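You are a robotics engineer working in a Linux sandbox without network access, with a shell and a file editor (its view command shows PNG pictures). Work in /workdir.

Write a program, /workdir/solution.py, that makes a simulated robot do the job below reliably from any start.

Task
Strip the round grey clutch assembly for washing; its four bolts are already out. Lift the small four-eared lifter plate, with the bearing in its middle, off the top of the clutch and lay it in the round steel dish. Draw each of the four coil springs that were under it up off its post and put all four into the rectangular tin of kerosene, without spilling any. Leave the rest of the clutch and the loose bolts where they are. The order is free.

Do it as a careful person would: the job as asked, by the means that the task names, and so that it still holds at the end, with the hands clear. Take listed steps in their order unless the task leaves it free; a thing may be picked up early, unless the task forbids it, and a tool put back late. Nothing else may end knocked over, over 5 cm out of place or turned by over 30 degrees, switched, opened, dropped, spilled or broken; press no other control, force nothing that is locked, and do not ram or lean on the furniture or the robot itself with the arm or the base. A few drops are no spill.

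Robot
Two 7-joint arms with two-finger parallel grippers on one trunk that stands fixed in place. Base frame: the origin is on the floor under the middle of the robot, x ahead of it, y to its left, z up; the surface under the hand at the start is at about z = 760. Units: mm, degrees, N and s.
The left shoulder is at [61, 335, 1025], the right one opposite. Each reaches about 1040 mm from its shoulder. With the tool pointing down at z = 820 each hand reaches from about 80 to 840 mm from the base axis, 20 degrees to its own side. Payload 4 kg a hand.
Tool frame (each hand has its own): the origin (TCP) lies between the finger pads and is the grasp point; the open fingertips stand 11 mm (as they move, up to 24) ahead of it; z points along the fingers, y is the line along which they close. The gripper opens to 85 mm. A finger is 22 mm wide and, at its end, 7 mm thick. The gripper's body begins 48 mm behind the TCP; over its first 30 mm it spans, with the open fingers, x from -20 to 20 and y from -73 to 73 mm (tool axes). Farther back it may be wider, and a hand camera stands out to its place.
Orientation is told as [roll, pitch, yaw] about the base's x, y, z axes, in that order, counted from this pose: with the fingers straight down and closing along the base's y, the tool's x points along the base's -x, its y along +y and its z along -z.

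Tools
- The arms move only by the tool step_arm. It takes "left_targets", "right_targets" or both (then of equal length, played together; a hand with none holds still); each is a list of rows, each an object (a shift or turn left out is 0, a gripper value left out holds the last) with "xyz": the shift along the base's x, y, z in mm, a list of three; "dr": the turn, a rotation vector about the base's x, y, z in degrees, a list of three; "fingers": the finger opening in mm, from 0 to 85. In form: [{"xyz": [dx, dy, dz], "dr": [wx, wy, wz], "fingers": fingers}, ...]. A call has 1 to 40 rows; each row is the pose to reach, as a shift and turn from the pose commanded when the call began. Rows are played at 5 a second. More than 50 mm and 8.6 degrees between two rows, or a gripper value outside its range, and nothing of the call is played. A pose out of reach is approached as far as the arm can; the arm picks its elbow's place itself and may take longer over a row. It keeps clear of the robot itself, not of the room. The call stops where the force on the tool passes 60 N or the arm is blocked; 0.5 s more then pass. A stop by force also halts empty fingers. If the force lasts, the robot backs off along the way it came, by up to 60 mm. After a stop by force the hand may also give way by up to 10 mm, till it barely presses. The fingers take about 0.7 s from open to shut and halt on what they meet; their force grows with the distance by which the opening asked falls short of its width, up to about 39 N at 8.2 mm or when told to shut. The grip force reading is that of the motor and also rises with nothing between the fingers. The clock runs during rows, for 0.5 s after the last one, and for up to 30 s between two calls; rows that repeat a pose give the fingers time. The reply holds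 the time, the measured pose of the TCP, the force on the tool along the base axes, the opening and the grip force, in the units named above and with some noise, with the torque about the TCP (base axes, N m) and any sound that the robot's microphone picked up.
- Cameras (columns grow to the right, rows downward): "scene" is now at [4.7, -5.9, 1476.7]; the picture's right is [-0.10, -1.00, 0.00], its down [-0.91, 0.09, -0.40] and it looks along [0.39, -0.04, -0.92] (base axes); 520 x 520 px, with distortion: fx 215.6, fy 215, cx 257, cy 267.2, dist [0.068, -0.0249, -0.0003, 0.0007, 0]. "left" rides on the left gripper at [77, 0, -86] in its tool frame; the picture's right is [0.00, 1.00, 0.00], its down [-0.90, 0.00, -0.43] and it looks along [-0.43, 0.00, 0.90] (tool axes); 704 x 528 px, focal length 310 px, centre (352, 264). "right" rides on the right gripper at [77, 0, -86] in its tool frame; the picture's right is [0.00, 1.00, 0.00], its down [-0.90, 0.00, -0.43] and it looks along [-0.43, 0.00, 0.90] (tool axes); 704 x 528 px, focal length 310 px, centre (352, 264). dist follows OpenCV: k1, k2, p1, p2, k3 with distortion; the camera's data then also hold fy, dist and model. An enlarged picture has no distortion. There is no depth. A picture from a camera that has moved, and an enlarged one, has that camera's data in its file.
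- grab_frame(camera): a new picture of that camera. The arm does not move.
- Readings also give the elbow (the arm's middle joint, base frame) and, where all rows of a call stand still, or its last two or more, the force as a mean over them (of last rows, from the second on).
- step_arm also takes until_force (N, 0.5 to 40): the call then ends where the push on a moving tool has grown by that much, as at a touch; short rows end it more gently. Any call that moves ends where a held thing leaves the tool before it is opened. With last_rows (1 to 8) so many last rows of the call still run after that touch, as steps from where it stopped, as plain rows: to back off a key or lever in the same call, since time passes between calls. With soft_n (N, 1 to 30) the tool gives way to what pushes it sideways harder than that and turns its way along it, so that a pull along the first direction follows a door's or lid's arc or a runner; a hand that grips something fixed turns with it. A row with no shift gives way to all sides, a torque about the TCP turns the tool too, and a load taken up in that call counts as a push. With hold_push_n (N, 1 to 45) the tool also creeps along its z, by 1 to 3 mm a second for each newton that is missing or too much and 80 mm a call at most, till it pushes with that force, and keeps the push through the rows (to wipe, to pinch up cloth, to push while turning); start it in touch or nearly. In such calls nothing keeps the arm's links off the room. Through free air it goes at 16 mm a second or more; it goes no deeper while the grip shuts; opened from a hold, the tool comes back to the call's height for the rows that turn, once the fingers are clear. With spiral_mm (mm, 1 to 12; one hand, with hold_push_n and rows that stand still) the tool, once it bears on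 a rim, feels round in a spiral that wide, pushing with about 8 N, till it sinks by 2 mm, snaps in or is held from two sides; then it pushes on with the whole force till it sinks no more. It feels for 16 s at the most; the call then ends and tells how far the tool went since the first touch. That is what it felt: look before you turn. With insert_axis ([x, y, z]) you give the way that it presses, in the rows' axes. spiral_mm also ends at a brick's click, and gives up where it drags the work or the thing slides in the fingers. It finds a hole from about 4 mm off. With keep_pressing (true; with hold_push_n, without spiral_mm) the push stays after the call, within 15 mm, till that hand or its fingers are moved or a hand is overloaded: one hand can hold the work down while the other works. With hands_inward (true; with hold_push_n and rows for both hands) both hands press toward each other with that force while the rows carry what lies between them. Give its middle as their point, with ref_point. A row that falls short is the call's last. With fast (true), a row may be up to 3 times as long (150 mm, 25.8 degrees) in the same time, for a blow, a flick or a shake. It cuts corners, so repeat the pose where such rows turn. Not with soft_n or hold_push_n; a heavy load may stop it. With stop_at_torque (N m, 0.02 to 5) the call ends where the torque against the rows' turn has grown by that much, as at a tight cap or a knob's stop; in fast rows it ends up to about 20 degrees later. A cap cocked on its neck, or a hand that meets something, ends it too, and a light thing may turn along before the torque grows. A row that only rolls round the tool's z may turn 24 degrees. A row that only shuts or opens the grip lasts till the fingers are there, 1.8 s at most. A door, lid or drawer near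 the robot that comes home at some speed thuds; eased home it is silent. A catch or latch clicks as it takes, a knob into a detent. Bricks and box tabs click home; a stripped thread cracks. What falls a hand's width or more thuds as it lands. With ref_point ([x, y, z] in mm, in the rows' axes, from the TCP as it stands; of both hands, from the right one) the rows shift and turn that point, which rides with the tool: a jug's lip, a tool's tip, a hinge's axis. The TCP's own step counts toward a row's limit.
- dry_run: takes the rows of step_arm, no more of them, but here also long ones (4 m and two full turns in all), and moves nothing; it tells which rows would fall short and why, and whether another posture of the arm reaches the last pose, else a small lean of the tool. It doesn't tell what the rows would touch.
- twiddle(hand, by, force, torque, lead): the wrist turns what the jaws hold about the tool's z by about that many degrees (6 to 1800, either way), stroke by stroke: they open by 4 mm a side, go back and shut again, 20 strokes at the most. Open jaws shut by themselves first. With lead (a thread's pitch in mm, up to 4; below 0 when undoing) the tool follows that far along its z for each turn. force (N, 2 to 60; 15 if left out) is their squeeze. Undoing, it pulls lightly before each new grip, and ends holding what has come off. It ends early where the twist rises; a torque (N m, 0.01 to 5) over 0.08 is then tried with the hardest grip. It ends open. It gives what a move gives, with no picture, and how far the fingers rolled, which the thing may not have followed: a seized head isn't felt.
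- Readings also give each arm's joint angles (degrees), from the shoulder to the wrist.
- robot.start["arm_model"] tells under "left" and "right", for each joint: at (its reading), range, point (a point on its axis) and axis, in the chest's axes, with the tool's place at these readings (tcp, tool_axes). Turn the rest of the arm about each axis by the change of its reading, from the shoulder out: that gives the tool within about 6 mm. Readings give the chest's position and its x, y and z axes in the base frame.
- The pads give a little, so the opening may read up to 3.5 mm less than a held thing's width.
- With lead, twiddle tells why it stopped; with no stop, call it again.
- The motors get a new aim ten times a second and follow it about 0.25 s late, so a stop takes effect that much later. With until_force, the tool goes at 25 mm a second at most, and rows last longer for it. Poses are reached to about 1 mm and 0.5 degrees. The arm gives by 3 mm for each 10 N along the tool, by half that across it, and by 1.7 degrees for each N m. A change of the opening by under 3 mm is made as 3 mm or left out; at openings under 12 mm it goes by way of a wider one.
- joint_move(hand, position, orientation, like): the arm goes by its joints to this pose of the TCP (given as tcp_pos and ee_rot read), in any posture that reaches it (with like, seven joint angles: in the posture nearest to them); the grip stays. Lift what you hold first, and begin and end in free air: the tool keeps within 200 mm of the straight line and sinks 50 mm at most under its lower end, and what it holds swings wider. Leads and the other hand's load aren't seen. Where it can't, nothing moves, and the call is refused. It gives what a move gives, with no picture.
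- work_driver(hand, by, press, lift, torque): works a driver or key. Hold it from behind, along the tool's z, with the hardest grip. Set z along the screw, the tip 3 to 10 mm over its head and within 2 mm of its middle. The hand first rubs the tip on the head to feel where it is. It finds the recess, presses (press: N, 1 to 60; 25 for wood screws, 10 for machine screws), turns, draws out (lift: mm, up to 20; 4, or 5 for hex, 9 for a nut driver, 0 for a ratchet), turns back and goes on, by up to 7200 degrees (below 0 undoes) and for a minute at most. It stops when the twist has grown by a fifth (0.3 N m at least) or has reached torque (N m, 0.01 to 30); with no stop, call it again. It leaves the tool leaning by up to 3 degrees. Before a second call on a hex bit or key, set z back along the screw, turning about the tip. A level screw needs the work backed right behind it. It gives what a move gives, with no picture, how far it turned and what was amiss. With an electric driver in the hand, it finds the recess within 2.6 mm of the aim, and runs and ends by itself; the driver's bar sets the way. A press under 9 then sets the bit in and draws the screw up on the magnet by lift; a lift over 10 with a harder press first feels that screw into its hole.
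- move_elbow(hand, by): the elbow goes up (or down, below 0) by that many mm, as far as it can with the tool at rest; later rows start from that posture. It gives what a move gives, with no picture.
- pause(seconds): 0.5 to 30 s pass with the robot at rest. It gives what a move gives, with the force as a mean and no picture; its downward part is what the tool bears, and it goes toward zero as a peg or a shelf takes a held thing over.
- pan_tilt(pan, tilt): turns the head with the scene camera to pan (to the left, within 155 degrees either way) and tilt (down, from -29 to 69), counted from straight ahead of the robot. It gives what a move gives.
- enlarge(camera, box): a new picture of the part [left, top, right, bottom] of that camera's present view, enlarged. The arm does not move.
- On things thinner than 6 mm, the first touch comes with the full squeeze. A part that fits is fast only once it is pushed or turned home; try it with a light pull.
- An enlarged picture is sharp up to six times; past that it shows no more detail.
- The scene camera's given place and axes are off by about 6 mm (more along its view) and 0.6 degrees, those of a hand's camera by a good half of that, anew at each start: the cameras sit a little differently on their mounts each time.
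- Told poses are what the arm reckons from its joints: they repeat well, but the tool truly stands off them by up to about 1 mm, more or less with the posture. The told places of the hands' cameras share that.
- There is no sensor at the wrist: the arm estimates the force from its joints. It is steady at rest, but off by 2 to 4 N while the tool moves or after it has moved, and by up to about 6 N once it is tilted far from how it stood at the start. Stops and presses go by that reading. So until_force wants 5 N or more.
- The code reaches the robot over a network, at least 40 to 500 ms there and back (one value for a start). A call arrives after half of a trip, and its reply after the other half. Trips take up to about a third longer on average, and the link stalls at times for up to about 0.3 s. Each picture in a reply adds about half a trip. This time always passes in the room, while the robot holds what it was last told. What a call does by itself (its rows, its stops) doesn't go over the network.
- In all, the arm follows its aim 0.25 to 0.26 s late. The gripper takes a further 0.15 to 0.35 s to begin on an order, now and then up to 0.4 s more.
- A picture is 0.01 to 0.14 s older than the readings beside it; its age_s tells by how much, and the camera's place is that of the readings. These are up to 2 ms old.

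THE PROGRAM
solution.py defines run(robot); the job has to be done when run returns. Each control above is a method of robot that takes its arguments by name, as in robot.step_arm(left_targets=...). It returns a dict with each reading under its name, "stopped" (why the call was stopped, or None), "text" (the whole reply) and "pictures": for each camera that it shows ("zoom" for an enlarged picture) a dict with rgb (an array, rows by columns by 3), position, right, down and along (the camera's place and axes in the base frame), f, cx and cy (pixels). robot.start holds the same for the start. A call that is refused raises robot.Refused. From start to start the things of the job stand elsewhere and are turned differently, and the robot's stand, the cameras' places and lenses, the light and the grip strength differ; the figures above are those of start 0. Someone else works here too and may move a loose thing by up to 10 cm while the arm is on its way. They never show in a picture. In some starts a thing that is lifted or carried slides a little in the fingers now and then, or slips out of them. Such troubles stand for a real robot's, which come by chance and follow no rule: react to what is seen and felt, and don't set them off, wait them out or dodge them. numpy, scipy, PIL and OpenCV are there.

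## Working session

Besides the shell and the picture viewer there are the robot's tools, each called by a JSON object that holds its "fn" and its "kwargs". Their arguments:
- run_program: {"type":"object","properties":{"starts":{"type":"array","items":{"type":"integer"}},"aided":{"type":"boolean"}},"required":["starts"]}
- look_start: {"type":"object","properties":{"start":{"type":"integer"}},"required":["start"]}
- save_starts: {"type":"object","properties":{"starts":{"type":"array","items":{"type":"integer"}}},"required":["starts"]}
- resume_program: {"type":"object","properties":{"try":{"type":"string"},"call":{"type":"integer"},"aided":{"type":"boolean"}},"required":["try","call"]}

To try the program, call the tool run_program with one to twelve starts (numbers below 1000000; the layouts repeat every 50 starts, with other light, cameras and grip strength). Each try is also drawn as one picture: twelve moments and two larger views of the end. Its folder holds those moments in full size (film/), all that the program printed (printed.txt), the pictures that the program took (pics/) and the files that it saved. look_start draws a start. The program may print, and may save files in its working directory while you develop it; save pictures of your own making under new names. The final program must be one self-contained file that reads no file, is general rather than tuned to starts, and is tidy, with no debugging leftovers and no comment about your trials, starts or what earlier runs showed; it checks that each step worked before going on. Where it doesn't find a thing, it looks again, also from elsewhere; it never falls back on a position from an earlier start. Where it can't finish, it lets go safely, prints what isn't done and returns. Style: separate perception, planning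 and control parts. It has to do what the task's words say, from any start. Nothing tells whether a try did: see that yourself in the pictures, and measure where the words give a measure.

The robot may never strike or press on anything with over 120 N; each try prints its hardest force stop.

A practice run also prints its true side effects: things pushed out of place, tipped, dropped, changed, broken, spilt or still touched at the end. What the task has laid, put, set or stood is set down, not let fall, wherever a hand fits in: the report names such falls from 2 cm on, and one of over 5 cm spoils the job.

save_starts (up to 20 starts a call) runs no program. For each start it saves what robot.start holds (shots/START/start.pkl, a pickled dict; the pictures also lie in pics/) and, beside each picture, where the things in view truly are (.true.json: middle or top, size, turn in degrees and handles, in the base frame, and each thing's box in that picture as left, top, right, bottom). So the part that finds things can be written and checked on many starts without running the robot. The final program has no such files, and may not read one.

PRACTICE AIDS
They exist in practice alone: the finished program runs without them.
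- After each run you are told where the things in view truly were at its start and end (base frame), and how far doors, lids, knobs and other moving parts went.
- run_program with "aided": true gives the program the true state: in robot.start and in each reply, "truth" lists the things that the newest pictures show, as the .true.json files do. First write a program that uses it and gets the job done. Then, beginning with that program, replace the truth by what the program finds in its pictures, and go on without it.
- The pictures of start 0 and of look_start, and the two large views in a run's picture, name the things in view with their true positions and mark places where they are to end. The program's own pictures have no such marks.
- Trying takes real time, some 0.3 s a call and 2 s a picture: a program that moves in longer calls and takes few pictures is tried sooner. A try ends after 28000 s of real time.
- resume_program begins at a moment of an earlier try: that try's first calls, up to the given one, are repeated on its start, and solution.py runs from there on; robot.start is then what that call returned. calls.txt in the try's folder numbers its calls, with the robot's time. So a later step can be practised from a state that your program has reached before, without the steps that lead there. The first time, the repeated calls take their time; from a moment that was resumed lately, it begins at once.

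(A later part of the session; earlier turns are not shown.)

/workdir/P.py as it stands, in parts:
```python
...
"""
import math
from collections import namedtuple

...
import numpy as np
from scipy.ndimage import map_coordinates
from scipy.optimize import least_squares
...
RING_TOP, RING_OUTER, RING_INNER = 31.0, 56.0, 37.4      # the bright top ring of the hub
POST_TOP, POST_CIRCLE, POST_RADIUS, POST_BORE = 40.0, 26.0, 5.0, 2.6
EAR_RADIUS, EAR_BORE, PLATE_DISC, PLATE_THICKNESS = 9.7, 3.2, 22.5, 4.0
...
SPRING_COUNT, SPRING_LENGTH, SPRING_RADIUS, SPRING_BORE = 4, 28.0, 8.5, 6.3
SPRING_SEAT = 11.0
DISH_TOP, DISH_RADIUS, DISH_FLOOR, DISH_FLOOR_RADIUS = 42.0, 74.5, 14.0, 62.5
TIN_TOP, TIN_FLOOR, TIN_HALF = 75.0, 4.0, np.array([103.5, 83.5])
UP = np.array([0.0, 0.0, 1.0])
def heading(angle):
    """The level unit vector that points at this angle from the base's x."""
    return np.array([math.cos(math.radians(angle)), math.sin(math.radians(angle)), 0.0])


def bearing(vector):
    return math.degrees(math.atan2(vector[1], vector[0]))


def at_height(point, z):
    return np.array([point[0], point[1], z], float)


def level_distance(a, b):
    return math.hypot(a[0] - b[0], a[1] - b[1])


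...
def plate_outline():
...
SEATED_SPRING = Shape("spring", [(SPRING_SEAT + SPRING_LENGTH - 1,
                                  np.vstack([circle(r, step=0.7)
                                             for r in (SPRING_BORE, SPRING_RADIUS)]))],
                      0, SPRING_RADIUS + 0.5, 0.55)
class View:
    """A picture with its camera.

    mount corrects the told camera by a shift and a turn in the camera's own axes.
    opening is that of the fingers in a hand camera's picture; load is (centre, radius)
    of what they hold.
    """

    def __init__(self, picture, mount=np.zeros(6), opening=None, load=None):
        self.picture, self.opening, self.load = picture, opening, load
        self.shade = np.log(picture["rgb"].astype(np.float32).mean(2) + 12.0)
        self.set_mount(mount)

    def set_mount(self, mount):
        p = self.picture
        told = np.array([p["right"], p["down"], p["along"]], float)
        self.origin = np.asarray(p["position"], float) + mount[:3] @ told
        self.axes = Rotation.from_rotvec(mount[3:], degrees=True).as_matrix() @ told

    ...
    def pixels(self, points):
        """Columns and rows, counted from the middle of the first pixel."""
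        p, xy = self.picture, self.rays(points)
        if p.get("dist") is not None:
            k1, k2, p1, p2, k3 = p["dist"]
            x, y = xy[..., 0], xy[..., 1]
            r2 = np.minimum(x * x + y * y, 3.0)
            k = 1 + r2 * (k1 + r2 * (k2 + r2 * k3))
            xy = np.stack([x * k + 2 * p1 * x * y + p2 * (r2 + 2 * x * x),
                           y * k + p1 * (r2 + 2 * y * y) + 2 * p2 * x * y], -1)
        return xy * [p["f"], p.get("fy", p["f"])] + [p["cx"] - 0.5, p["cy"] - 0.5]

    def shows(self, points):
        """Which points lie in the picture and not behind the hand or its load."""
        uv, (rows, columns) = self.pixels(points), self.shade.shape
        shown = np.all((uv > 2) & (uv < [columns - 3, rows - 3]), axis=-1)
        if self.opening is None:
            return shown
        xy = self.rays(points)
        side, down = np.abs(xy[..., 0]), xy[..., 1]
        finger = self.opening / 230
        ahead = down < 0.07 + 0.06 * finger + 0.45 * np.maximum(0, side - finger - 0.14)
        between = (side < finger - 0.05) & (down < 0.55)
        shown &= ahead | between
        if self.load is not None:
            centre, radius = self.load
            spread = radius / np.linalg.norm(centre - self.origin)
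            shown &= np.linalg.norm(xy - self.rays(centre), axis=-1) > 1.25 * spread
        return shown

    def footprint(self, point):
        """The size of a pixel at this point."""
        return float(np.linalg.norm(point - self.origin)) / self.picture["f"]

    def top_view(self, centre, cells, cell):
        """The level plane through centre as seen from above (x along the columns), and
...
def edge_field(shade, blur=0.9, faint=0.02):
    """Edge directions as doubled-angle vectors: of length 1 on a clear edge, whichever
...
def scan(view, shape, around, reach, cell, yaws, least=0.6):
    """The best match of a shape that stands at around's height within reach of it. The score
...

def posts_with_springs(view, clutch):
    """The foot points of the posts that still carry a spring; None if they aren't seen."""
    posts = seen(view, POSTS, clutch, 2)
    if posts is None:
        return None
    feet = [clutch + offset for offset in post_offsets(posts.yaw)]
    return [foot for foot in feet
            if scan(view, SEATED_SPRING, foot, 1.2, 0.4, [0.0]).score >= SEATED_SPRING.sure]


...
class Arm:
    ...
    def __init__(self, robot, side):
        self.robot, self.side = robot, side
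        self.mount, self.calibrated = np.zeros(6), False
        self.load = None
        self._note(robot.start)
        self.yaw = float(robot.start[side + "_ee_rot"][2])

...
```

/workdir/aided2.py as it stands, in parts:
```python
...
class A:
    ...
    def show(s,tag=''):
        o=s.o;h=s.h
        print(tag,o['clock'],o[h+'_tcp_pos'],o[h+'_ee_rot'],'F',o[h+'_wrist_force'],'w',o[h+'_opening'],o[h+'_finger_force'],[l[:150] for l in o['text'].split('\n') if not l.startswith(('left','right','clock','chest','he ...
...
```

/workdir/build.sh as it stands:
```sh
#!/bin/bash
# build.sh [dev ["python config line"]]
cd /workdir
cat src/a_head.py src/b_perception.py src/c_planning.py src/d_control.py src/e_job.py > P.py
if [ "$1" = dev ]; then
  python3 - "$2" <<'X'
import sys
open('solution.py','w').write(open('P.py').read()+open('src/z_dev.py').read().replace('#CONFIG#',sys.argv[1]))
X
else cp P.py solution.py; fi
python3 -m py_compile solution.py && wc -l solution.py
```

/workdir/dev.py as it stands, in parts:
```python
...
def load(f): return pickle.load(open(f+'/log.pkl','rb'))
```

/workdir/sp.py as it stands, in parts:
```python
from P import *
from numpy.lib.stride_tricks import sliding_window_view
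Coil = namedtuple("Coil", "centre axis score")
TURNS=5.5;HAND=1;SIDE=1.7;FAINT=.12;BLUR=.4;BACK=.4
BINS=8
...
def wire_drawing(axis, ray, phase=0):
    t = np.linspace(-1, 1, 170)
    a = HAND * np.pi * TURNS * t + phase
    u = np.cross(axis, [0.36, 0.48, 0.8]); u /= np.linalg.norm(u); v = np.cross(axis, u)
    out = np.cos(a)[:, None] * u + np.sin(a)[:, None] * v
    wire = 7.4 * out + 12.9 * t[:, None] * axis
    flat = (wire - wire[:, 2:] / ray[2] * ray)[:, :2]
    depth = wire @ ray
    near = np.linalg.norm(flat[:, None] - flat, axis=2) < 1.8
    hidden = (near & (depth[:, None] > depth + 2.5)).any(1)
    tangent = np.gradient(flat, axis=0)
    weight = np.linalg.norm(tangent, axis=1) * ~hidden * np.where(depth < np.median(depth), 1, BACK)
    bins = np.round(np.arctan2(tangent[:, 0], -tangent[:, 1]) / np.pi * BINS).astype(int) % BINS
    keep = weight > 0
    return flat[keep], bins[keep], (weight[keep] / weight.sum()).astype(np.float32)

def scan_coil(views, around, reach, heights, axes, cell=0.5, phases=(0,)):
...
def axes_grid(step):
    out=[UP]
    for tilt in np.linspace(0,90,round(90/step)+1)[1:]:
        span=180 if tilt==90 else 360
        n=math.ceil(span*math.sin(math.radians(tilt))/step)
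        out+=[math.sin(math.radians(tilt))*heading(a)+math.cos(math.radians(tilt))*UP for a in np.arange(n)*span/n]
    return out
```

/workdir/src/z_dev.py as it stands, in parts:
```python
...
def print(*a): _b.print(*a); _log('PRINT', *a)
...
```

```bash
cd /workdir && cat > t10.py <<'E'
import sp,pickle,time
from sp import *
D=[d for d in pickle.load(open('strays.pkl','rb')) if 'spring' in d['name']]
cv2.setNumThreads(1)
def go():
    o=[]
    for d in D:
        if d['id'] in('102:19','106:31','109:27','110:27'):
            vs=[View(d['close'][k],d['mount'],85) for k in(1,3)];c=np.array(d['truth']['centre'],float)
            r=scan_coil(vs,c,3,[-1,0,1,2],[heading(a) for a in range(0,180,6)],phases=np.arange(4)*np.pi/2)
            o.append((round(r.score,2),r.centre[2]))
    return o
for turns in(5.1,5.25,5.4):
    sp.TURNS=turns;print(turns,go())
E
python3 t10.py
cat > t11.py <<'E'
import sp,pickle,time,sys
from sp import *
from multiprocessing import Pool
sp.TURNS=5.25
D=[d for d in pickle.load(open('strays.pkl','rb')) if 'spring' in d['name']]
def one(d):
    cv2.setNumThreads(1)
    vs=[View(d['close'][k],d['mount'],85) for k in(1,3)];c=np.array(d['truth']['centre'],float)
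    t=time.time()
    on=level_distance(c,d['clutch'])<50
    r=scan_coil(vs,at_height(c,760)+[2,-2,0],6,np.arange(20,46,2.5) if on else [8.5,11,14],axes_grid(12) if on else [UP]+[heading(a) for a in range(0,180,6)])
    return f"{d['id']} tilt {d['truth']['tilt']:3d} z {c[2]} -> {r.score:.2f} err {(r.centre-c).round(1)} tilt {math.degrees(math.acos(min(1,r.axis[2]))):.0f} az {bearing(r.axis):.0f} t {time.time()-t:.1f}"
for s in Pool(2).imap(one,D): print(s)
E
python3 t11.py
```

```text
5.1 [(0.72, np.float64(768.0)), (0.77, np.float64(769.0)), (0.84, np.float64(768.0)), (0.88, np.float64(767.0))]
5.25 [(0.74, np.float64(769.0)), (0.84, np.float64(769.0)), (0.88, np.float64(769.0)), (0.91, np.float64(767.0))]
5.4 [(0.73, np.float64(769.0)), (0.88, np.float64(769.0)), (0.87, np.float64(769.0)), (0.93, np.float64(770.0))]
100:19 tilt  90 z 768.0 -> 0.69 err [-2.   1.   0.5] tilt 90 az 18 t 0.1
100:27 tilt  90 z 772.0 -> 0.40 err [ 0.  -0.5  2. ] tilt 90 az 78 t 0.1
100:35 tilt  90 z 772.0 -> 0.57 err [0.5 0.5 2. ] tilt 90 az 72 t 0.1
100:43 tilt  90 z 772.0 -> 0.37 err [-0.5  4.   2. ] tilt 90 az 84 t 0.1
100:47 tilt  90 z 772.0 -> 0.56 err [-2.   0.5  2. ] tilt 90 az 84 t 0.1
102:19 tilt  90 z 768.0 -> 0.75 err [0.  2.5 0.5] tilt 90 az 162 t 0.1
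102:27 tilt   0 z 774.0 -> 0.20 err [-1.5  0.   0. ] tilt 0 az 0 t 0.1
102:35 tilt   0 z 774.0 -> 0.25 err [-1.5  1.   0. ] tilt 0 az 0 t 0.1
102:43 tilt   0 z 774.0 -> 0.29 err [-2.  1.  0.] tilt 0 az 0 t 0.1
104:23 tilt  62 z 793.0 -> 0.39 err [ -3.5   0.5 -13. ] tilt 79 az -144 t 0.4
104:32 tilt  90 z 799.0 -> 0.55 err [-2.  0. -4.] tilt 90 az 96 t 0.4
106:23 tilt   0 z 774.0 -> 0.41 err [-1.  0.  0.] tilt 0 az 0 t 0.1
106:31 tilt  90 z 768.0 -> 0.74 err [-2.5  1.5  0.5] tilt 90 az 174 t 0.1
107:19 tilt   0 z 774.0 -> 0.37 err [ 0.  -0.5  0. ] tilt 0 az 0 t 0.1
107:27 tilt  90 z 772.0 -> 0.43 err [1. 2. 2.] tilt 90 az 60 t 0.1
107:39 tilt  90 z 772.0 -> 0.49 err [0.5 2.5 2. ] tilt 90 az 72 t 0.1
109:19 tilt  54 z 794.0 -> 0.29 err [ -3.    3.5 -11.5] tilt 68 az 39 t 0.4
109:27 tilt  90 z 768.0 -> 0.84 err [-3.  -0.5  0.5] tilt 90 az 6 t 0.1
109:36 tilt   0 z 774.0 -> 0.45 err [-1.  -1.5  0. ] tilt 0 az 0 t 0.1
110:19 tilt   0 z 774.0 -> 0.38 err [-1.5  0.5  0. ] tilt 0 az 0 t 0.1
110:27 tilt  90 z 768.0 -> 0.82 err [-2.   2.5  0.5] tilt 90 az 102 t 0.1
110:35 tilt 102 z 790.0 -> 0.53 err [0.  2.  2.5] tilt 90 az 12 t 0.4
111:19 tilt   7 z 793.0 -> 0.39 err [0.  2.5 4.5] tilt 23 az -90 t 0.4
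111:31 tilt   0 z 774.0 -> 0.29 err [0.  0.5 0. ] tilt 0 az 0 t 0.1
```

```bash
cd /workdir && python3 - <<'E'
s=open('sp.py').read()
s=s.replace("np.where(depth < np.median(depth), 1, BACK)","np.exp(-(depth-depth.min())/BACK)").replace("TURNS=5.5","TURNS=5.35").replace("BACK=.4","BACK=10")
open('sp.py','w').write(s)
E
cat > t11.py <<'E'
import sp,pickle,time,sys,itertools
from sp import *
from multiprocessing import Pool
D=[d for d in pickle.load(open('strays.pkl','rb')) if 'spring' in d['name'] and d['truth']['centre'][2]!=772]
def one(a):
    cv2.setNumThreads(1);sp.SIDE,sp.FAINT,sp.BACK,sp.BLUR=a;o={'stand':[],'lie':[],'on':[],'false':[]};z=[]
    for d in D:
        vs=[View(d['close'][k],d['mount'],85) for k in(1,3)];c=np.array(d['truth']['centre'],float)
        on=level_distance(c,d['clutch'])<50
        r=scan_coil(vs,at_height(c,760)+[2,-2,0],6,np.arange(24,46,2.5) if on else [8.5,14],axes_grid(12) if on else [UP]+[heading(a) for a in range(0,180,6)])
        o['on' if on else 'lie' if d['truth']['tilt'] else 'stand'].append(r.score)
        if on:
            z.append((round(r.centre[2]-c[2]),round(math.degrees(math.acos(min(1,r.axis[2]))))-min(d['truth']['tilt'],180-d['truth']['tilt'])))
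            v=(d['clutch']-c)[:2];q=at_height(c,760)+30*heading(bearing(v)+40)
            o['false'].append(scan_coil(vs,q,8,np.arange(24,46,2.5),axes_grid(20)).score)
    return f"{a} "+' '.join(f"{k} {min(v):.2f}/{np.median(v):.2f}/{max(v):.2f}" for k,v in o.items())+f" {z}"
for s in Pool(2).imap(one,[(s,f,b,bl) for s in(1.3,1.7,2.1) for f in(.06,.12) for b in(4,8) for bl in (.3,)]): print(s)
E
python3 t11.py
```

```text
(1.3, 0.06, 4, 0.3) stand 0.33/0.38/0.41 lie 0.74/0.81/0.90 on 0.33/0.53/0.71 false 0.06/0.16/0.36 [(1, 6), (0, 0), (2, 2), (2, 1), (-2, 4)]
(1.3, 0.06, 8, 0.3) stand 0.17/0.23/0.25 lie 0.69/0.78/0.85 on 0.22/0.35/0.59 false -0.09/0.06/0.26 [(4, 6), (0, 0), (-10, 14), (2, 1), (8, 4)]
(1.3, 0.12, 4, 0.3) stand 0.33/0.36/0.41 lie 0.71/0.76/0.90 on 0.30/0.51/0.67 false 0.03/0.12/0.34 [(1, 6), (0, 0), (2, 2), (2, 1), (-2, 4)]
(1.3, 0.12, 8, 0.3) stand 0.16/0.22/0.25 lie 0.66/0.73/0.84 on 0.22/0.33/0.55 false -0.08/0.04/0.24 [(4, 6), (0, 0), (-10, 14), (2, 1), (8, 4)]
(1.7, 0.06, 4, 0.3) stand 0.45/0.49/0.61 lie 0.85/0.91/0.93 on 0.41/0.62/0.73 false 0.07/0.15/0.39 [(1, 6), (2, -22), (0, 2), (2, 12), (-4, 4)]
(1.7, 0.06, 8, 0.3) stand 0.34/0.36/0.51 lie 0.78/0.85/0.89 on 0.30/0.46/0.66 false -0.00/0.07/0.27 [(1, 6), (-2, 0), (-10, 14), (2, 12), (4, 4)]
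(1.7, 0.12, 4, 0.3) stand 0.43/0.48/0.59 lie 0.84/0.89/0.92 on 0.37/0.60/0.72 false 0.07/0.16/0.38 [(1, 6), (2, -22), (2, 2), (2, 12), (1, 4)]
(1.7, 0.12, 8, 0.3) stand 0.33/0.36/0.50 lie 0.77/0.83/0.88 on 0.29/0.44/0.64 false -0.03/0.06/0.25 [(1, 6), (-2, 0), (-10, 14), (2, 12), (1, 4)]
(2.1, 0.06, 4, 0.3) stand 0.58/0.69/0.84 lie 0.88/0.93/0.97 on 0.49/0.65/0.78 false 0.13/0.23/0.42 [(1, 6), (5, -22), (0, 2), (2, 1), (-2, -7)]
(2.1, 0.06, 8, 0.3) stand 0.52/0.64/0.76 lie 0.83/0.88/0.93 on 0.33/0.49/0.71 false 0.06/0.16/0.32 [(1, 6), (2, 0), (-10, 14), (2, 12), (1, 4)]
(2.1, 0.12, 4, 0.3) stand 0.57/0.66/0.79 lie 0.88/0.92/0.96 on 0.46/0.64/0.76 false 0.12/0.21/0.42 [(1, 6), (2, -22), (0, 2), (2, 12), (1, 16)]
(2.1, 0.12, 8, 0.3) stand 0.52/0.64/0.72 lie 0.83/0.87/0.92 on 0.33/0.49/0.70 false 0.02/0.14/0.30 [(1, 6), (2, 0), (-10, 14), (2, 12), (1, 4)]
```

```bash
cd /workdir && sed -i 's/for s in(1.3,1.7,2.1) for f in(.06,.12) for b in(4,8) for bl in (.3,)/for s in(2.2,2.5,2.8) for f in(.08,) for b in(3,5) for bl in (.3,.5)/' t11.py && python3 t11.py
cat > t12.py <<'E'
import sp,pickle,time,sys,itertools
from sp import *
from multiprocessing import Pool
sp.SIDE,sp.FAINT,sp.BACK,sp.BLUR=2.3,.08,5,.3
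D=[d for d in pickle.load(open('strays.pkl','rb')) if 'spring' in d['name'] and d['truth']['centre'][2]!=772]
LY=[heading(a) for a in range(0,180,10)]
def one(d):
    cv2.setNumThreads(1);c=np.array(d['truth']['centre'],float);p=at_height(d['hand'],760);R=[];t=time.time()
    for k in(1,2):
        v=View(d['wide'][k],d['mount'])
        for dx in np.arange(-240,241,80):
            for dy in np.arange(-240,241,80):
                q=p+[dx,dy,0]
                if not v.shows(q+np.array([[0,0,0],[30,30,0],[-30,30,0],[30,-30,0],[-30,-30,0]])).any(): continue
                R+= [scan_coil([v],q,42,[14],[UP],.6),scan_coil([v],q,42,[8.5],LY,.6)]
    tr=[r for r in R if level_distance(r.centre,c)<8]
    tin=d['tin'];
    def intin(q):
        e=q-tin['centre'];return abs(e@heading(tin['yaw']))<112 and abs(e@heading(tin['yaw']+90))<92
    fa=sorted([r for r in R if min(level_distance(r.centre,s['centre']) for s in d['all']+[d['truth']])>20 and level_distance(r.centre,d['clutch'])>58 and not intin(r.centre)],key=lambda r:-r.score)
    return f"{d['id']} tilt {d['truth']['tilt']} z {c[2]} true {max([r.score for r in tr]+[0]):.2f} false "+' '.join(f"{r.score:.2f}{'S' if r.axis[2] else 'L'}{(r.centre-d['clutch'])[:2].round()}" for r in fa[:3])+f" t {time.time()-t:.1f}"
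for s in Pool(2).imap(one,D): print(s)
E
python3 t12.py
```

```text
(2.2, 0.08, 3, 0.3) stand 0.68/0.74/0.88 lie 0.91/0.94/0.99 on 0.55/0.73/0.83 false 0.26/0.32/0.56 [(1, 6), (2, -22), (-2, 2), (12, -10), (-2, 4)]
(2.2, 0.08, 3, 0.5) stand 0.68/0.73/0.87 lie 0.90/0.93/0.99 on 0.54/0.74/0.82 false 0.25/0.29/0.55 [(1, 6), (2, -22), (2, 2), (2, 12), (-2, 4)]
(2.2, 0.08, 5, 0.3) stand 0.60/0.71/0.82 lie 0.87/0.91/0.97 on 0.42/0.56/0.75 false 0.07/0.22/0.37 [(1, 6), (2, -22), (-2, 2), (2, 12), (1, 16)]
(2.2, 0.08, 5, 0.5) stand 0.63/0.69/0.84 lie 0.87/0.90/0.97 on 0.41/0.56/0.74 false 0.04/0.18/0.32 [(1, 6), (2, 0), (-2, 2), (2, 12), (1, 16)]
(2.5, 0.08, 3, 0.3) stand 0.78/0.86/0.92 lie 0.91/0.92/0.99 on 0.52/0.69/0.82 false 0.29/0.36/0.58 [(1, 6), (2, -22), (0, 2), (2, 1), (-2, 4)]
(2.5, 0.08, 3, 0.5) stand 0.74/0.84/0.89 lie 0.91/0.93/0.99 on 0.56/0.68/0.82 false 0.28/0.31/0.57 [(1, 6), (2, -22), (0, 2), (2, 12), (-2, 4)]
(2.5, 0.08, 5, 0.3) stand 0.69/0.83/0.88 lie 0.87/0.89/0.97 on 0.38/0.60/0.76 false 0.07/0.25/0.39 [(-9, 17), (0, 0), (2, 14), (2, 1), (-2, 4)]
(2.5, 0.08, 5, 0.5) stand 0.71/0.82/0.86 lie 0.86/0.90/0.97 on 0.40/0.56/0.77 false 0.05/0.21/0.36 [(1, 6), (0, 0), (0, 2), (2, 12), (-2, 4)]
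(2.8, 0.08, 3, 0.3) stand 0.81/0.89/0.93 lie 0.91/0.92/0.98 on 0.51/0.74/0.76 false 0.30/0.34/0.58 [(-9, 17), (2, 0), (2, 2), (2, 12), (-4, 4)]
(2.8, 0.08, 3, 0.5) stand 0.78/0.89/0.91 lie 0.91/0.91/0.98 on 0.53/0.72/0.78 false 0.29/0.32/0.56 [(1, 6), (2, 0), (0, 2), (2, 12), (-2, 4)]
(2.8, 0.08, 5, 0.3) stand 0.76/0.87/0.92 lie 0.87/0.89/0.95 on 0.34/0.70/0.74 false 0.08/0.29/0.36 [(-9, 17), (2, 0), (2, 2), (2, 12), (-2, 4)]
(2.8, 0.08, 5, 0.5) stand 0.78/0.88/0.90 lie 0.86/0.90/0.96 on 0.35/0.66/0.74 false 0.09/0.28/0.35 [(-9, 17), (2, 0), (0, 2), (2, 12), (-2, 4)]
100:19 tilt 90 z 768.0 true 0.76 false 0.28L[-39. 334.] 0.26L[-35. 331.] 0.17L[-42. 333.] t 1.5
102:19 tilt 90 z 768.0 true 0.83 false 0.33L[ 78. 435.] 0.33L[ 74. 441.] 0.33L[-168.  195.] t 1.5
102:27 tilt 0 z 774.0 true 0.94 false 0.20L[-64. -22.] 0.15L[-20.  55.] 0.14L[-17.  72.] t 1.5
102:35 tilt 0 z 774.0 true 0.95 false 0.14L[-59. 125.] 0.13S[115. 128.] 0.12L[-116.  165.] t 1.5
102:43 tilt 0 z 774.0 true 0.31 false 0.14S[116. 129.] 0.14L[-61. 124.] 0.11L[-81. 158.] t 1.4
104:23 tilt 62 z 793.0 true 0.83 false 0.21L[180. 260.] 0.21L[178. 234.] 0.19L[183. 311.] t 1.4
104:32 tilt 90 z 799.0 true 0.00 false 0.18L[173. 260.] 0.16S[131. -34.] 0.14L[284. 159.] t 1.4
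106:23 tilt 0 z 774.0 true 1.00 false 0.23L[ 24. 349.] 0.20L[ 31. 315.] 0.18L[-40. -97.] t 1.6
106:31 tilt 90 z 768.0 true 0.86 false 0.63S[-32. -92.] 0.25L[ -28. -100.] 0.24L[  2. 346.] t 1.4
107:19 tilt 0 z 774.0 true 0.81 false 0.25L[ 60. 349.] 0.17S[-16. -78.] 0.17L[-309. -196.] t 1.5
109:19 tilt 54 z 794.0 true 0.00 false 0.33S[210.  43.] 0.27S[-35. -84.] 0.27L[285. 132.] t 1.3
109:27 tilt 90 z 768.0 true 0.94 false 0.29L[ 48. -36.] 0.17L[ 80. 403.] 0.16S[-38. -82.] t 1.4
109:36 tilt 0 z 774.0 true 1.00 false 0.24L[ 91. 384.] 0.23L[-104.  196.] 0.19L[-104.  196.] t 1.3
110:19 tilt 0 z 774.0 true 1.00 false 0.32L[ 48. -40.] 0.29L[ 23. -57.] 0.20L[-61. -34.] t 1.4
110:27 tilt 90 z 768.0 true 0.88 false 0.32L[ 49. -36.] 0.30L[ 49. -37.] 0.28L[-99. 273.] t 1.4
110:35 tilt 102 z 790.0 true 0.92 false 0.13L[ 14. 204.] 0.11L[-66.  26.] 0.10L[-66. -20.] t 1.4
111:19 tilt 7 z 793.0 true 0.51 false 0.31L[ 19. -93.] 0.21L[   5. -107.] 0.17L[ -90. -217.] t 1.4
111:31 tilt 0 z 774.0 true 0.99 false 0.23L[ 48. 393.] 0.21L[  21. -106.] 0.19S[  6. -75.] t 1.4
```

```bash
cd /workdir && python3 - <<'E'
import pickle,numpy as np
D=pickle.load(open('strays.pkl','rb'));d=D[1]
for p in d['close'][:2]: print({k:(np.round(v,3) if k!='rgb' and v is not None and not isinstance(v,str) else None) for k,v in p.items()})
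print(D[0]['truth'],D[0]['tin'],D[0]['dish'])
s=open('src/a_head.py').read()
s=s.replace("import math\n","import itertools\nimport math\n").replace("from scipy.ndimage","from numpy.lib.stride_tricks import sliding_window_view\nfrom scipy.ndimage")
s=s.replace("SPRING_SEAT = 11.0\n","SPRING_SEAT, SPRING_TURNS, HUB_TOP = 11.0, 5.35, 24.0\n")
open('src/a_head.py','w').write(s)
s=open('src/b_perception.py').read()
s=s.replace('''    opening is that of the fingers in a hand camera's picture; load is (centre, radius)
    of what they hold.
''','''    opening is that of the fingers in the picture; masks are balls (centre, radius) that
    count as hidden, such as what the fingers hold.
''')
s=s.replace('''    def __init__(self, picture, mount=np.zeros(6), opening=None, load=None):
        self.picture, self.opening, self.load = picture, opening, load
''','''    def __init__(self, picture, mount, opening, masks=()):
        self.picture, self.opening, self.masks = picture, opening, masks
''')
a=s.index("        p, xy = self.picture, self.rays(points)");b=s.index("    def shows")
s=s[:a]+'''        p = self.picture
        return self.rays(points) * p["f"] + [p["cx"] - 0.5, p["cy"] - 0.5]

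'''+s[b:]
s=s.replace('''not behind the hand or its load''','''not behind the hand or a mask''')
s=s.replace('''        if self.opening is None:
            return shown
''','')
s=s.replace('''        if self.load is not None:
            centre, radius = self.load
            spread = radius / np.linalg.norm(centre - self.origin)
            shown &= np.linalg.norm(xy - self.rays(centre), axis=-1) > 1.25 * spread
        return shown
''','''        for centre, radius in self.masks:
            spread = radius / np.linalg.norm(centre - self.origin)
            shown &= np.linalg.norm(xy - self.rays(centre), axis=-1) > spread
        return shown

    def box_round(self, point, radius):
        """The part of the picture that shows this much round a point."""
        size = np.array(self.shade.shape[::-1])
        half = size * min(0.5, radius / self.footprint(point) / size[1])
        middle = np.clip(self.pixels(point), half, size - half)
        return [int(edge) for edge in (*(middle - half), *(middle + half))]
''')
a=s.index("def posts_with_springs")
s=s[:a]+'''def carries_spring(view, foot):
    return scan(view, SEATED_SPRING, foot, 1.2, 0.4, [0.0]).score >= SEATED_SPRING.sure


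# ---- parts that have slipped, and may lie any way --------------------------------------

# A Part is a line drawing in space: points with their tangents. field tells where a picture
# shows such lines; those that lie "fade" farther from the camera count less.
Part = namedtuple("Part", "name points tangents field cell fade sure")
Pose = namedtuple("Pose", "centre turn score")
DIRECTIONS = np.arange(0, 180, 22.5)


def wire_field(shade, cell):
    """For each direction: how much brighter a cell is than both its sides, as on a wire."""
    smooth = cv2.GaussianBlur(shade, (0, 0), 0.4 / cell)
    maps = []
    for direction in DIRECTIONS:
        x, y, _ = 2.3 / cell * heading(direction)
        sides = [cv2.warpAffine(smooth, np.float32([[1, 0, sign * x], [0, 1, sign * y]]),
                                smooth.shape, borderMode=cv2.BORDER_REPLICATE) for sign in (1, -1)]
        maps.append(np.tanh((smooth - np.maximum(*sides)) / 0.08))
    return np.array(maps)


def rim_field(shade, cell):
    """For each direction: how clearly an edge runs across it."""
    field = edge_field(shade, 0.9, 0.02 * cell)
    return np.array([field @ np.float32(heading(2 * direction)[:2]) for direction in DIRECTIONS])


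def loose_spring():
    along = np.linspace(-1, 1, 160)
    angle, wire = np.pi * SPRING_TURNS * along, (SPRING_RADIUS - SPRING_BORE) / 2
    points = np.c_[(SPRING_RADIUS - wire) * np.cos(angle), (SPRING_RADIUS - wire) * np.sin(angle),
                   (SPRING_LENGTH / 2 - wire) * along]
    return Part("spring", points, np.gradient(points, axis=0), wire_field, 0.6, 5.0, 0.42)


def loose_plate():
    x, y, normal = plate_outline()[::2].T
    return Part("lifter plate", np.c_[x, y, np.full_like(x, PLATE_THICKNESS / 2)],
                np.c_[-np.sin(normal), np.cos(normal), np.zeros_like(x)], rim_field, 1.0, 1e3, 0.6)


LOOSE_SPRING, LOOSE_PLATE = loose_spring(), loose_plate()


def draw(part, turn, ray):
    """The turned part as seen along a ray, thrown onto the level plane through its centre:
    the places, direction numbers and weights of the points that show."""
    points, tangents = turn.apply(part.points), turn.apply(part.tangents)
    flat, run = [(v - v[:, 2:] / ray[2] * ray) @ [1, 1j, 0] for v in (points, tangents)]
    depth = points @ ray
    shown = ~((np.abs(flat[:, None] - flat) < 1.8) & (depth[:, None] > depth + 2.5)).any(1)
    weight = (np.abs(run) * np.exp((depth.min() - depth) / part.fade))[shown]
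    direction = np.round(np.angle(run * 1j) / np.pi * len(DIRECTIONS)).astype(int)
    return flat[shown], direction[shown] % len(DIRECTIONS), np.float32(weight / weight.sum())


def match_pose(views, part, around, reach, turns, heights=(0.0,)):
    """The best pose of a part: with one of these turns, within reach of a point and at one
    of these heights over it. Of several views, the worst is left out: it may be blocked."""
    half = int(1.5 * np.linalg.norm(part.points, axis=1).max() / part.cell)
    steps = math.ceil(reach / part.cell)
    windows, rays = [], []
    for view in views:
        planes = [view.top_view(around + height * UP, 2 * (half + steps) + 1, part.cell)
                  for height in heights]
        fields = np.array([part.field(flat, part.cell) * shown for flat, shown in planes])
        windows.append(sliding_window_view(fields, (2 * steps + 1,) * 2, (2, 3)))
        rays.append((around - view.origin) / np.linalg.norm(around - view.origin))
    best = Pose(around, turns[0], -1.0)
    for turn in turns:
        scores = []
        for window, ray in zip(windows, rays):
            flat, direction, weight = draw(part, turn, ray)
            row, column = [np.clip(np.round(c / part.cell).astype(int) + half, 0, 2 * half)
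                           for c in (flat.imag, flat.real)]
            scores.append(np.einsum("n,hnij->hij", weight, window[:, direction, row, column]))
        score = scores[0] if len(views) == 1 else np.sort(scores, axis=0)[1:].mean(0)
        level, row, column = np.unravel_index(np.argmax(score), score.shape)
        if score.max() > best.score:
            shift = [(column - steps) * part.cell, (row - steps) * part.cell, heights[level]]
            best = Pose(around + shift, turn, float(score.max()))
    return best


def refine_pose(views, part, guess, turns):
    """A part's pose from close views, given a guess and the turns that it may have."""
    pose = match_pose(views, part, guess, 7, turns, np.arange(-9, 10, 3.0))
    for step in (8, 4):
        nudges = itertools.product((-step, 0, step), repeat=3)
        turns = [pose.turn * Rotation.from_rotvec(nudge, degrees=True) for nudge in nudges]
        if part is LOOSE_SPRING:
            turns += [pose.turn * Rotation.from_euler("z", spin, degrees=True)
                      for spin in range(45, 360, 45)]
        pose = match_pose(views, part, pose.centre, 3, turns, np.arange(-3, 4, 1.0))
    return pose


def turn_grid(tilts, azimuths, spins=(0,)):
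    return [Rotation.from_euler("ZYZ", angles, degrees=True)
            for angles in itertools.product(azimuths, tilts, spins)]


def bench_tiles(near):
    return [near + (x, y, 0) for x, y in itertools.product(range(-240, 241, 80), repeat=2)]


def spring_rests(near, clutch):
    """How a fallen spring may rest: (middle, reach about it, turns)."""
    standing, lying = turn_grid([0], [0]), turn_grid([90], range(0, 180, 10))
    any_way = standing + lying + turn_grid(range(15, 90, 15), range(0, 360, 15))
    rests = [(clutch + (RING_TOP + 3) * UP + 37 * heading(45 + 90 * k), 29, any_way)
             for k in range(4)]
    for tile in bench_tiles(near):
        rests += [(tile + SPRING_LENGTH / 2 * UP, 42, standing),
                  (tile + SPRING_RADIUS * UP, 42, lying)]
    return rests


def plate_rests(near, clutch, dish):
    """How the fallen plate may rest: flat, askew on the clutch, or leaning on it or the dish."""
    spins = np.arange(0, 90, 7.5)
    flat = turn_grid([0], [0], np.arange(0, 90, 4))
    rests = [(clutch + POST_TOP * UP, 50, flat + turn_grid([14], range(0, 360, 45), spins)),
             (dish + (DISH_FLOOR + 3) * UP, 35, flat)]
    rests += [(tile + 3 * UP, 42, flat) for tile in bench_tiles(near)]
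    for foot, radius, top in ((clutch, RING_OUTER, RING_TOP), (dish, DISH_RADIUS, DISH_TOP)):
        for azimuth, tilt in itertools.product(range(0, 360, 20), range(18, 80, 11)):
            run, rise, _ = heading(tilt)
            height = 3 + 31 * rise
            out = radius + min(((top - height) * run + 3) / rise, 33 * run)
            rests.append((foot + out * heading(azimuth) + height * UP, 15,
                          turn_grid([tilt], [azimuth - 7, azimuth + 7], spins)))
    return rests
'''
open('src/b_perception.py','w').write(s)
E
./build.sh dev
cat > t13.py <<'E'
import pickle,time,sys,itertools
from P import *
from multiprocessing import Pool
D=[d for d in pickle.load(open('strays.pkl','rb')) if sys.argv[1] in d['name'] and d['truth']['centre'][2]!=772]
def one(d):
    cv2.setNumThreads(1);c=np.array(d['truth']['centre'],float);p=at_height(d['hand'],760);R=[];t=time.time()
    spring='spring' in d['name'];part=LOOSE_SPRING if spring else LOOSE_PLATE
    rests=spring_rests(p,d['clutch']) if spring else plate_rests(p,d['clutch'],at_height(d['dish']['centre'],760))
    masks=[(np.add(s['centre'],[0,0,z]),10) for s in d['all'] if spring and abs(s['centre'][2]-785)<2 and s['tilt']<3 for z in(6,13)]
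    vs=[View(d['wide'][k],d['mount'],85,masks) for k in(1,2)] if spring else [View(d['wide'][0],d['mount'],85)]
    for v in vs:
        for m,reach,turns in rests:
            if v.shows(m+np.array([[0,0,0],[1,1,0],[-1,1,0],[1,-1,0],[-1,-1,0]])*reach*.7).any(): R.append((match_pose([v],part,m,reach,turns),turns))
    t1=time.time()-t
    tr=sorted([r for r in R if level_distance(r[0].centre,c)<9],key=lambda r:-r[0].score)
    tin=d['tin']
    def intin(q):
        e=q-tin['centre'];return abs(e@heading(tin['yaw']))<104 and abs(e@heading(tin['yaw']+90))<84
    fa=sorted([r[0] for r in R if min(level_distance(r[0].centre,s['centre']) for s in [d['truth']]+[s for s in d['all'] if not(abs(s['centre'][2]-785)<2 and s['tilt']<3)])>20 and not intin(r[0].centre)],key=lambda r:-r.score)
    s=f"{d['id']} tilt {d['truth']['tilt']} z {c[2]} false "+' '.join(f"{r.score:.2f}{(r.centre-d['clutch']).round()}" for r in fa[:2])+f" t {t1:.1f}"
    if tr:
        g,turns=tr[0];t=time.time()
        r=refine_pose([View(d['close'][k],d['mount'],85,masks) for k in(1,3,1,3)],part,g.centre,turns)
        s+=f" true {g.score:.2f} -> {r.score:.2f} err {(r.centre-c).round(1)} tilt {math.degrees(math.acos(min(1,abs(r.turn.apply(UP)[2])))):.0f} t {time.time()-t:.1f}"
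    return s
for s in Pool(2).imap(one,D): print(s)
E
python3 t13.py spring; python3 t13.py plate
```

```text
{'position': array([621.7,  42.8, 961.6]), 'right': array([-0.487, -0.873, -0.008]), 'down': array([-0.791,  0.438,  0.428]), 'along': array([-0.371,  0.215, -0.904]), 'f': np.float64(310.3), 'cx': np.float64(352.0), 'cy': np.float64(264.0), 'age_s': np.float64(0.024), 'rgb': None}
{'position': array([621.5,  43.1, 961.8]), 'right': array([-0.487, -0.873, -0.008]), 'down': array([-0.791,  0.438,  0.428]), 'along': array([-0.371,  0.214, -0.904]), 'f': np.float64(930.9), 'cx': np.float64(355.0), 'cy': np.float64(492.0), 'age_s': np.float64(0.04), 'rgb': None}
{'name': 'clutch lifter plate', 'centre': [655.0, -72.0, 766.0], 'size': [54.0, 55.0, 8.0], 'yaw': -105.0, 'tilt': 4, 'foot_top_z': [760.0, 773.0]} {'name': 'kerosene wash tin', 'centre': [455.0, 219.0, 797.0], 'size': [210.0, 170.0, 75.0], 'yaw': -12.0, 'tilt': 0, 'foot_top_z': [760.0, 835.0]} {'name': 'steel parts dish', 'centre': [596.0, -445.0, 781.0], 'size': [150.0, 146.0, 42.0], 'yaw': 0.0, 'tilt': 0, 'foot_top_z': [760.0, 802.0]}
1018 solution.py
100:19 tilt 90 z 768.0 false 0.62[-22.  23.  34.] 0.48[-20.  16.  14.] t 1.8 true 0.78 -> 0.94 err [-2.   2.4  0.5] tilt 87 t 0.4
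102:19 tilt 90 z 768.0 false 0.65[12. 20. 34.] 0.59[13. 16. 14.] t 1.8 true 0.86 -> 0.97 err [-1.4  3.3  0.5] tilt 81 t 0.3
102:27 tilt 0 z 774.0 false 0.61[-25. -16.  34.] 0.59[ 13. -14.  34.] t 1.6 true 1.00 -> 0.94 err [-1.3  0.8  2. ] tilt 4 t 0.3
102:35 tilt 0 z 774.0 false 0.63[ 12. -15.  34.] 0.56[ 15. -20.  14.] t 1.4 true 1.00 -> 0.94 err [-1.4  0.5  3. ] tilt 4 t 0.3
102:43 tilt 0 z 774.0 false 0.45[19. 40. 34.] 0.43[ -0. -41.  34.] t 1.2 true 0.35 -> 0.90 err [ 0.2  1.5 -1. ] tilt 8 t 0.2
104:23 tilt 62 z 793.0 false 0.60[ 15. -15.  34.] 0.50[-4.  6. 34.] t 1.7 true 0.84 -> 0.65 err [ -4.9   3.8 -26.5] tilt 86 t 0.3
104:32 tilt 90 z 799.0 false 0.45[ 24. -17.  34.] 0.37[-14.  13.  14.] t 1.6 true 0.85 -> 0.94 err [-0.8  1.  -1. ] tilt 90 t 0.5
106:23 tilt 0 z 774.0 false 0.67[13. 18. 34.] 0.53[-22.  21.  34.] t 1.7 true 1.00 -> 0.96 err [-0.7  0.5  3. ] tilt 8 t 0.3
106:31 tilt 90 z 768.0 false 0.59[14. 23. 34.] 0.45[-3.  8. 34.] t 1.5 true 0.84 -> 0.96 err [-0.1  1.1  3.5] tilt 90 t 0.3
107:19 tilt 0 z 774.0 false 0.71[ 17. -25.  34.] 0.57[42. 18. 34.] t 1.7 true 0.95 -> 0.99 err [0.3 1.6 1. ] tilt 12 t 0.3
109:19 tilt 54 z 794.0 false 0.52[25.  2. 34.] 0.50[25.  2. 34.] t 1.7 true 0.58 -> 0.56 err [-9.  -4.2 -2. ] tilt 65 t 0.5
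109:27 tilt 90 z 768.0 false 0.62[-24. -18.  34.] 0.57[-21.  10.  34.] t 1.4 true 0.95 -> 0.99 err [-1.8  0.1  0.5] tilt 90 t 0.3
109:36 tilt 0 z 774.0 false 0.63[-26.  15.  34.] 0.43[-23.  -4.  34.] t 1.3 true 1.00 -> 0.96 err [-1.4 -2.1  2. ] tilt 6 t 0.3
110:19 tilt 0 z 774.0 false 0.52[ -3. -48.  34.] 0.50[16. 17. 34.] t 1.6 true 1.00 -> 1.00 err [-1.1 -0.3  2. ] tilt 4 t 0.3
110:27 tilt 90 z 768.0 false 0.50[ -2. -50.  34.] 0.49[-6.  8. 34.] t 1.5 true 0.88 -> 1.00 err [ 0.1 -0.6  1.5] tilt 87 t 0.3
110:35 tilt 102 z 790.0 false 0.38[14. 21. 14.] 0.38[14. 21. 14.] t 1.5 true 0.92 -> 0.81 err [  2.1   4.  -11.5] tilt 90 t 0.3
111:19 tilt 7 z 793.0 false 0.71[ 23. -14.  34.] 0.71[ 23. -14.  34.] t 1.7 true 0.94 -> 0.77 err [ 0.   0.8 -1. ] tilt 8 t 0.5
111:31 tilt 0 z 774.0 false 0.46[-3.  9. 34.] 0.43[ 0. 11. 34.] t 1.5 true 1.00 -> 0.96 err [ 1.2 -0.1  3. ] tilt 0 t 0.3
100:9 tilt 4 z 766.0 false 0.79[ 47. -24.  33.] 0.76[-20.  48.  33.] t 1.5 true 0.78 -> 0.84 err [-1.9  0.3 -2. ] tilt 6 t 0.3
101:9 tilt 0 z 804.0 false 0.72[  2. -53.  33.] 0.70[  3. -52.  33.] t 1.4 true 0.73 -> 0.70 err [ 0.  1. -2.] tilt 8 t 0.4
102:9 tilt 180 z 764.0 false 0.79[ 42. -30.  33.] 0.78[-22.  48.  33.] t 1.8 true 0.86 -> 0.88 err [-1.2 -1.4  2. ] tilt 12 t 0.3
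103:9 tilt 0 z 804.0 false 0.73[  4. -53.  33.] 0.73[37. 39. 33.] t 1.5 true 0.67 -> 0.65 err [ 0.  1. -1.] tilt 11 t 0.4
104:9 tilt 180 z 764.0 false 0.82[ 159. -362.   27.] 0.81[ 119. -387.   27.] t 1.6 true 0.84 -> 0.85 err [-0.8  0.5  2. ] tilt 8 t 0.3
105:9 tilt 0 z 804.0 false 0.88[-128. -223.   27.] 0.77[-22. -48.  33.] t 1.8 true 0.64 -> 0.66 err [ 1.  1. -3.] tilt 8 t 0.4
106:9 tilt 0 z 764.0 false 0.78[ 41. -34.  33.] 0.76[-173. -437.   23.] t 1.8 true 0.87 -> 0.89 err [ 0.5  0.  -2. ] tilt 6 t 0.3
107:9 tilt 64 z 786.0 false 0.81[-131. -294.   27.] 0.81[-225. -230.   30.] t 2.0 true 0.61 -> 0.60 err [ 4.8  6.3 -1.4] tilt 78 t 0.3
108:9 tilt 180 z 764.0 false 0.72[ 33. -43.  33.] 0.71[ 6. 51. 33.] t 1.9 true 0.91 -> 0.92 err [ 0.2 -2.6  2. ] tilt 6 t 0.3
109:9 tilt 29 z 780.0 false 0.82[-128. -323.   27.] 0.78[-194. -346.   23.] t 2.0 true 0.73 -> 0.75 err [1.6 2.5 0. ] tilt 29 t 0.3
110:9 tilt 0 z 764.0 false 0.75[ 150. -509.   27.] 0.73[ 146. -436.   33.] t 1.2 true 0.92 -> 0.92 err [-0.6  0.3 -1. ] tilt 0 t 0.3
111:9 tilt 0 z 764.0 false 0.83[  49. -255.   27.] 0.82[  71. -204.   30.] t 1.9 true 0.87 -> 0.91 err [-0.8  0.2 -2. ] tilt 0 t 0.3
```

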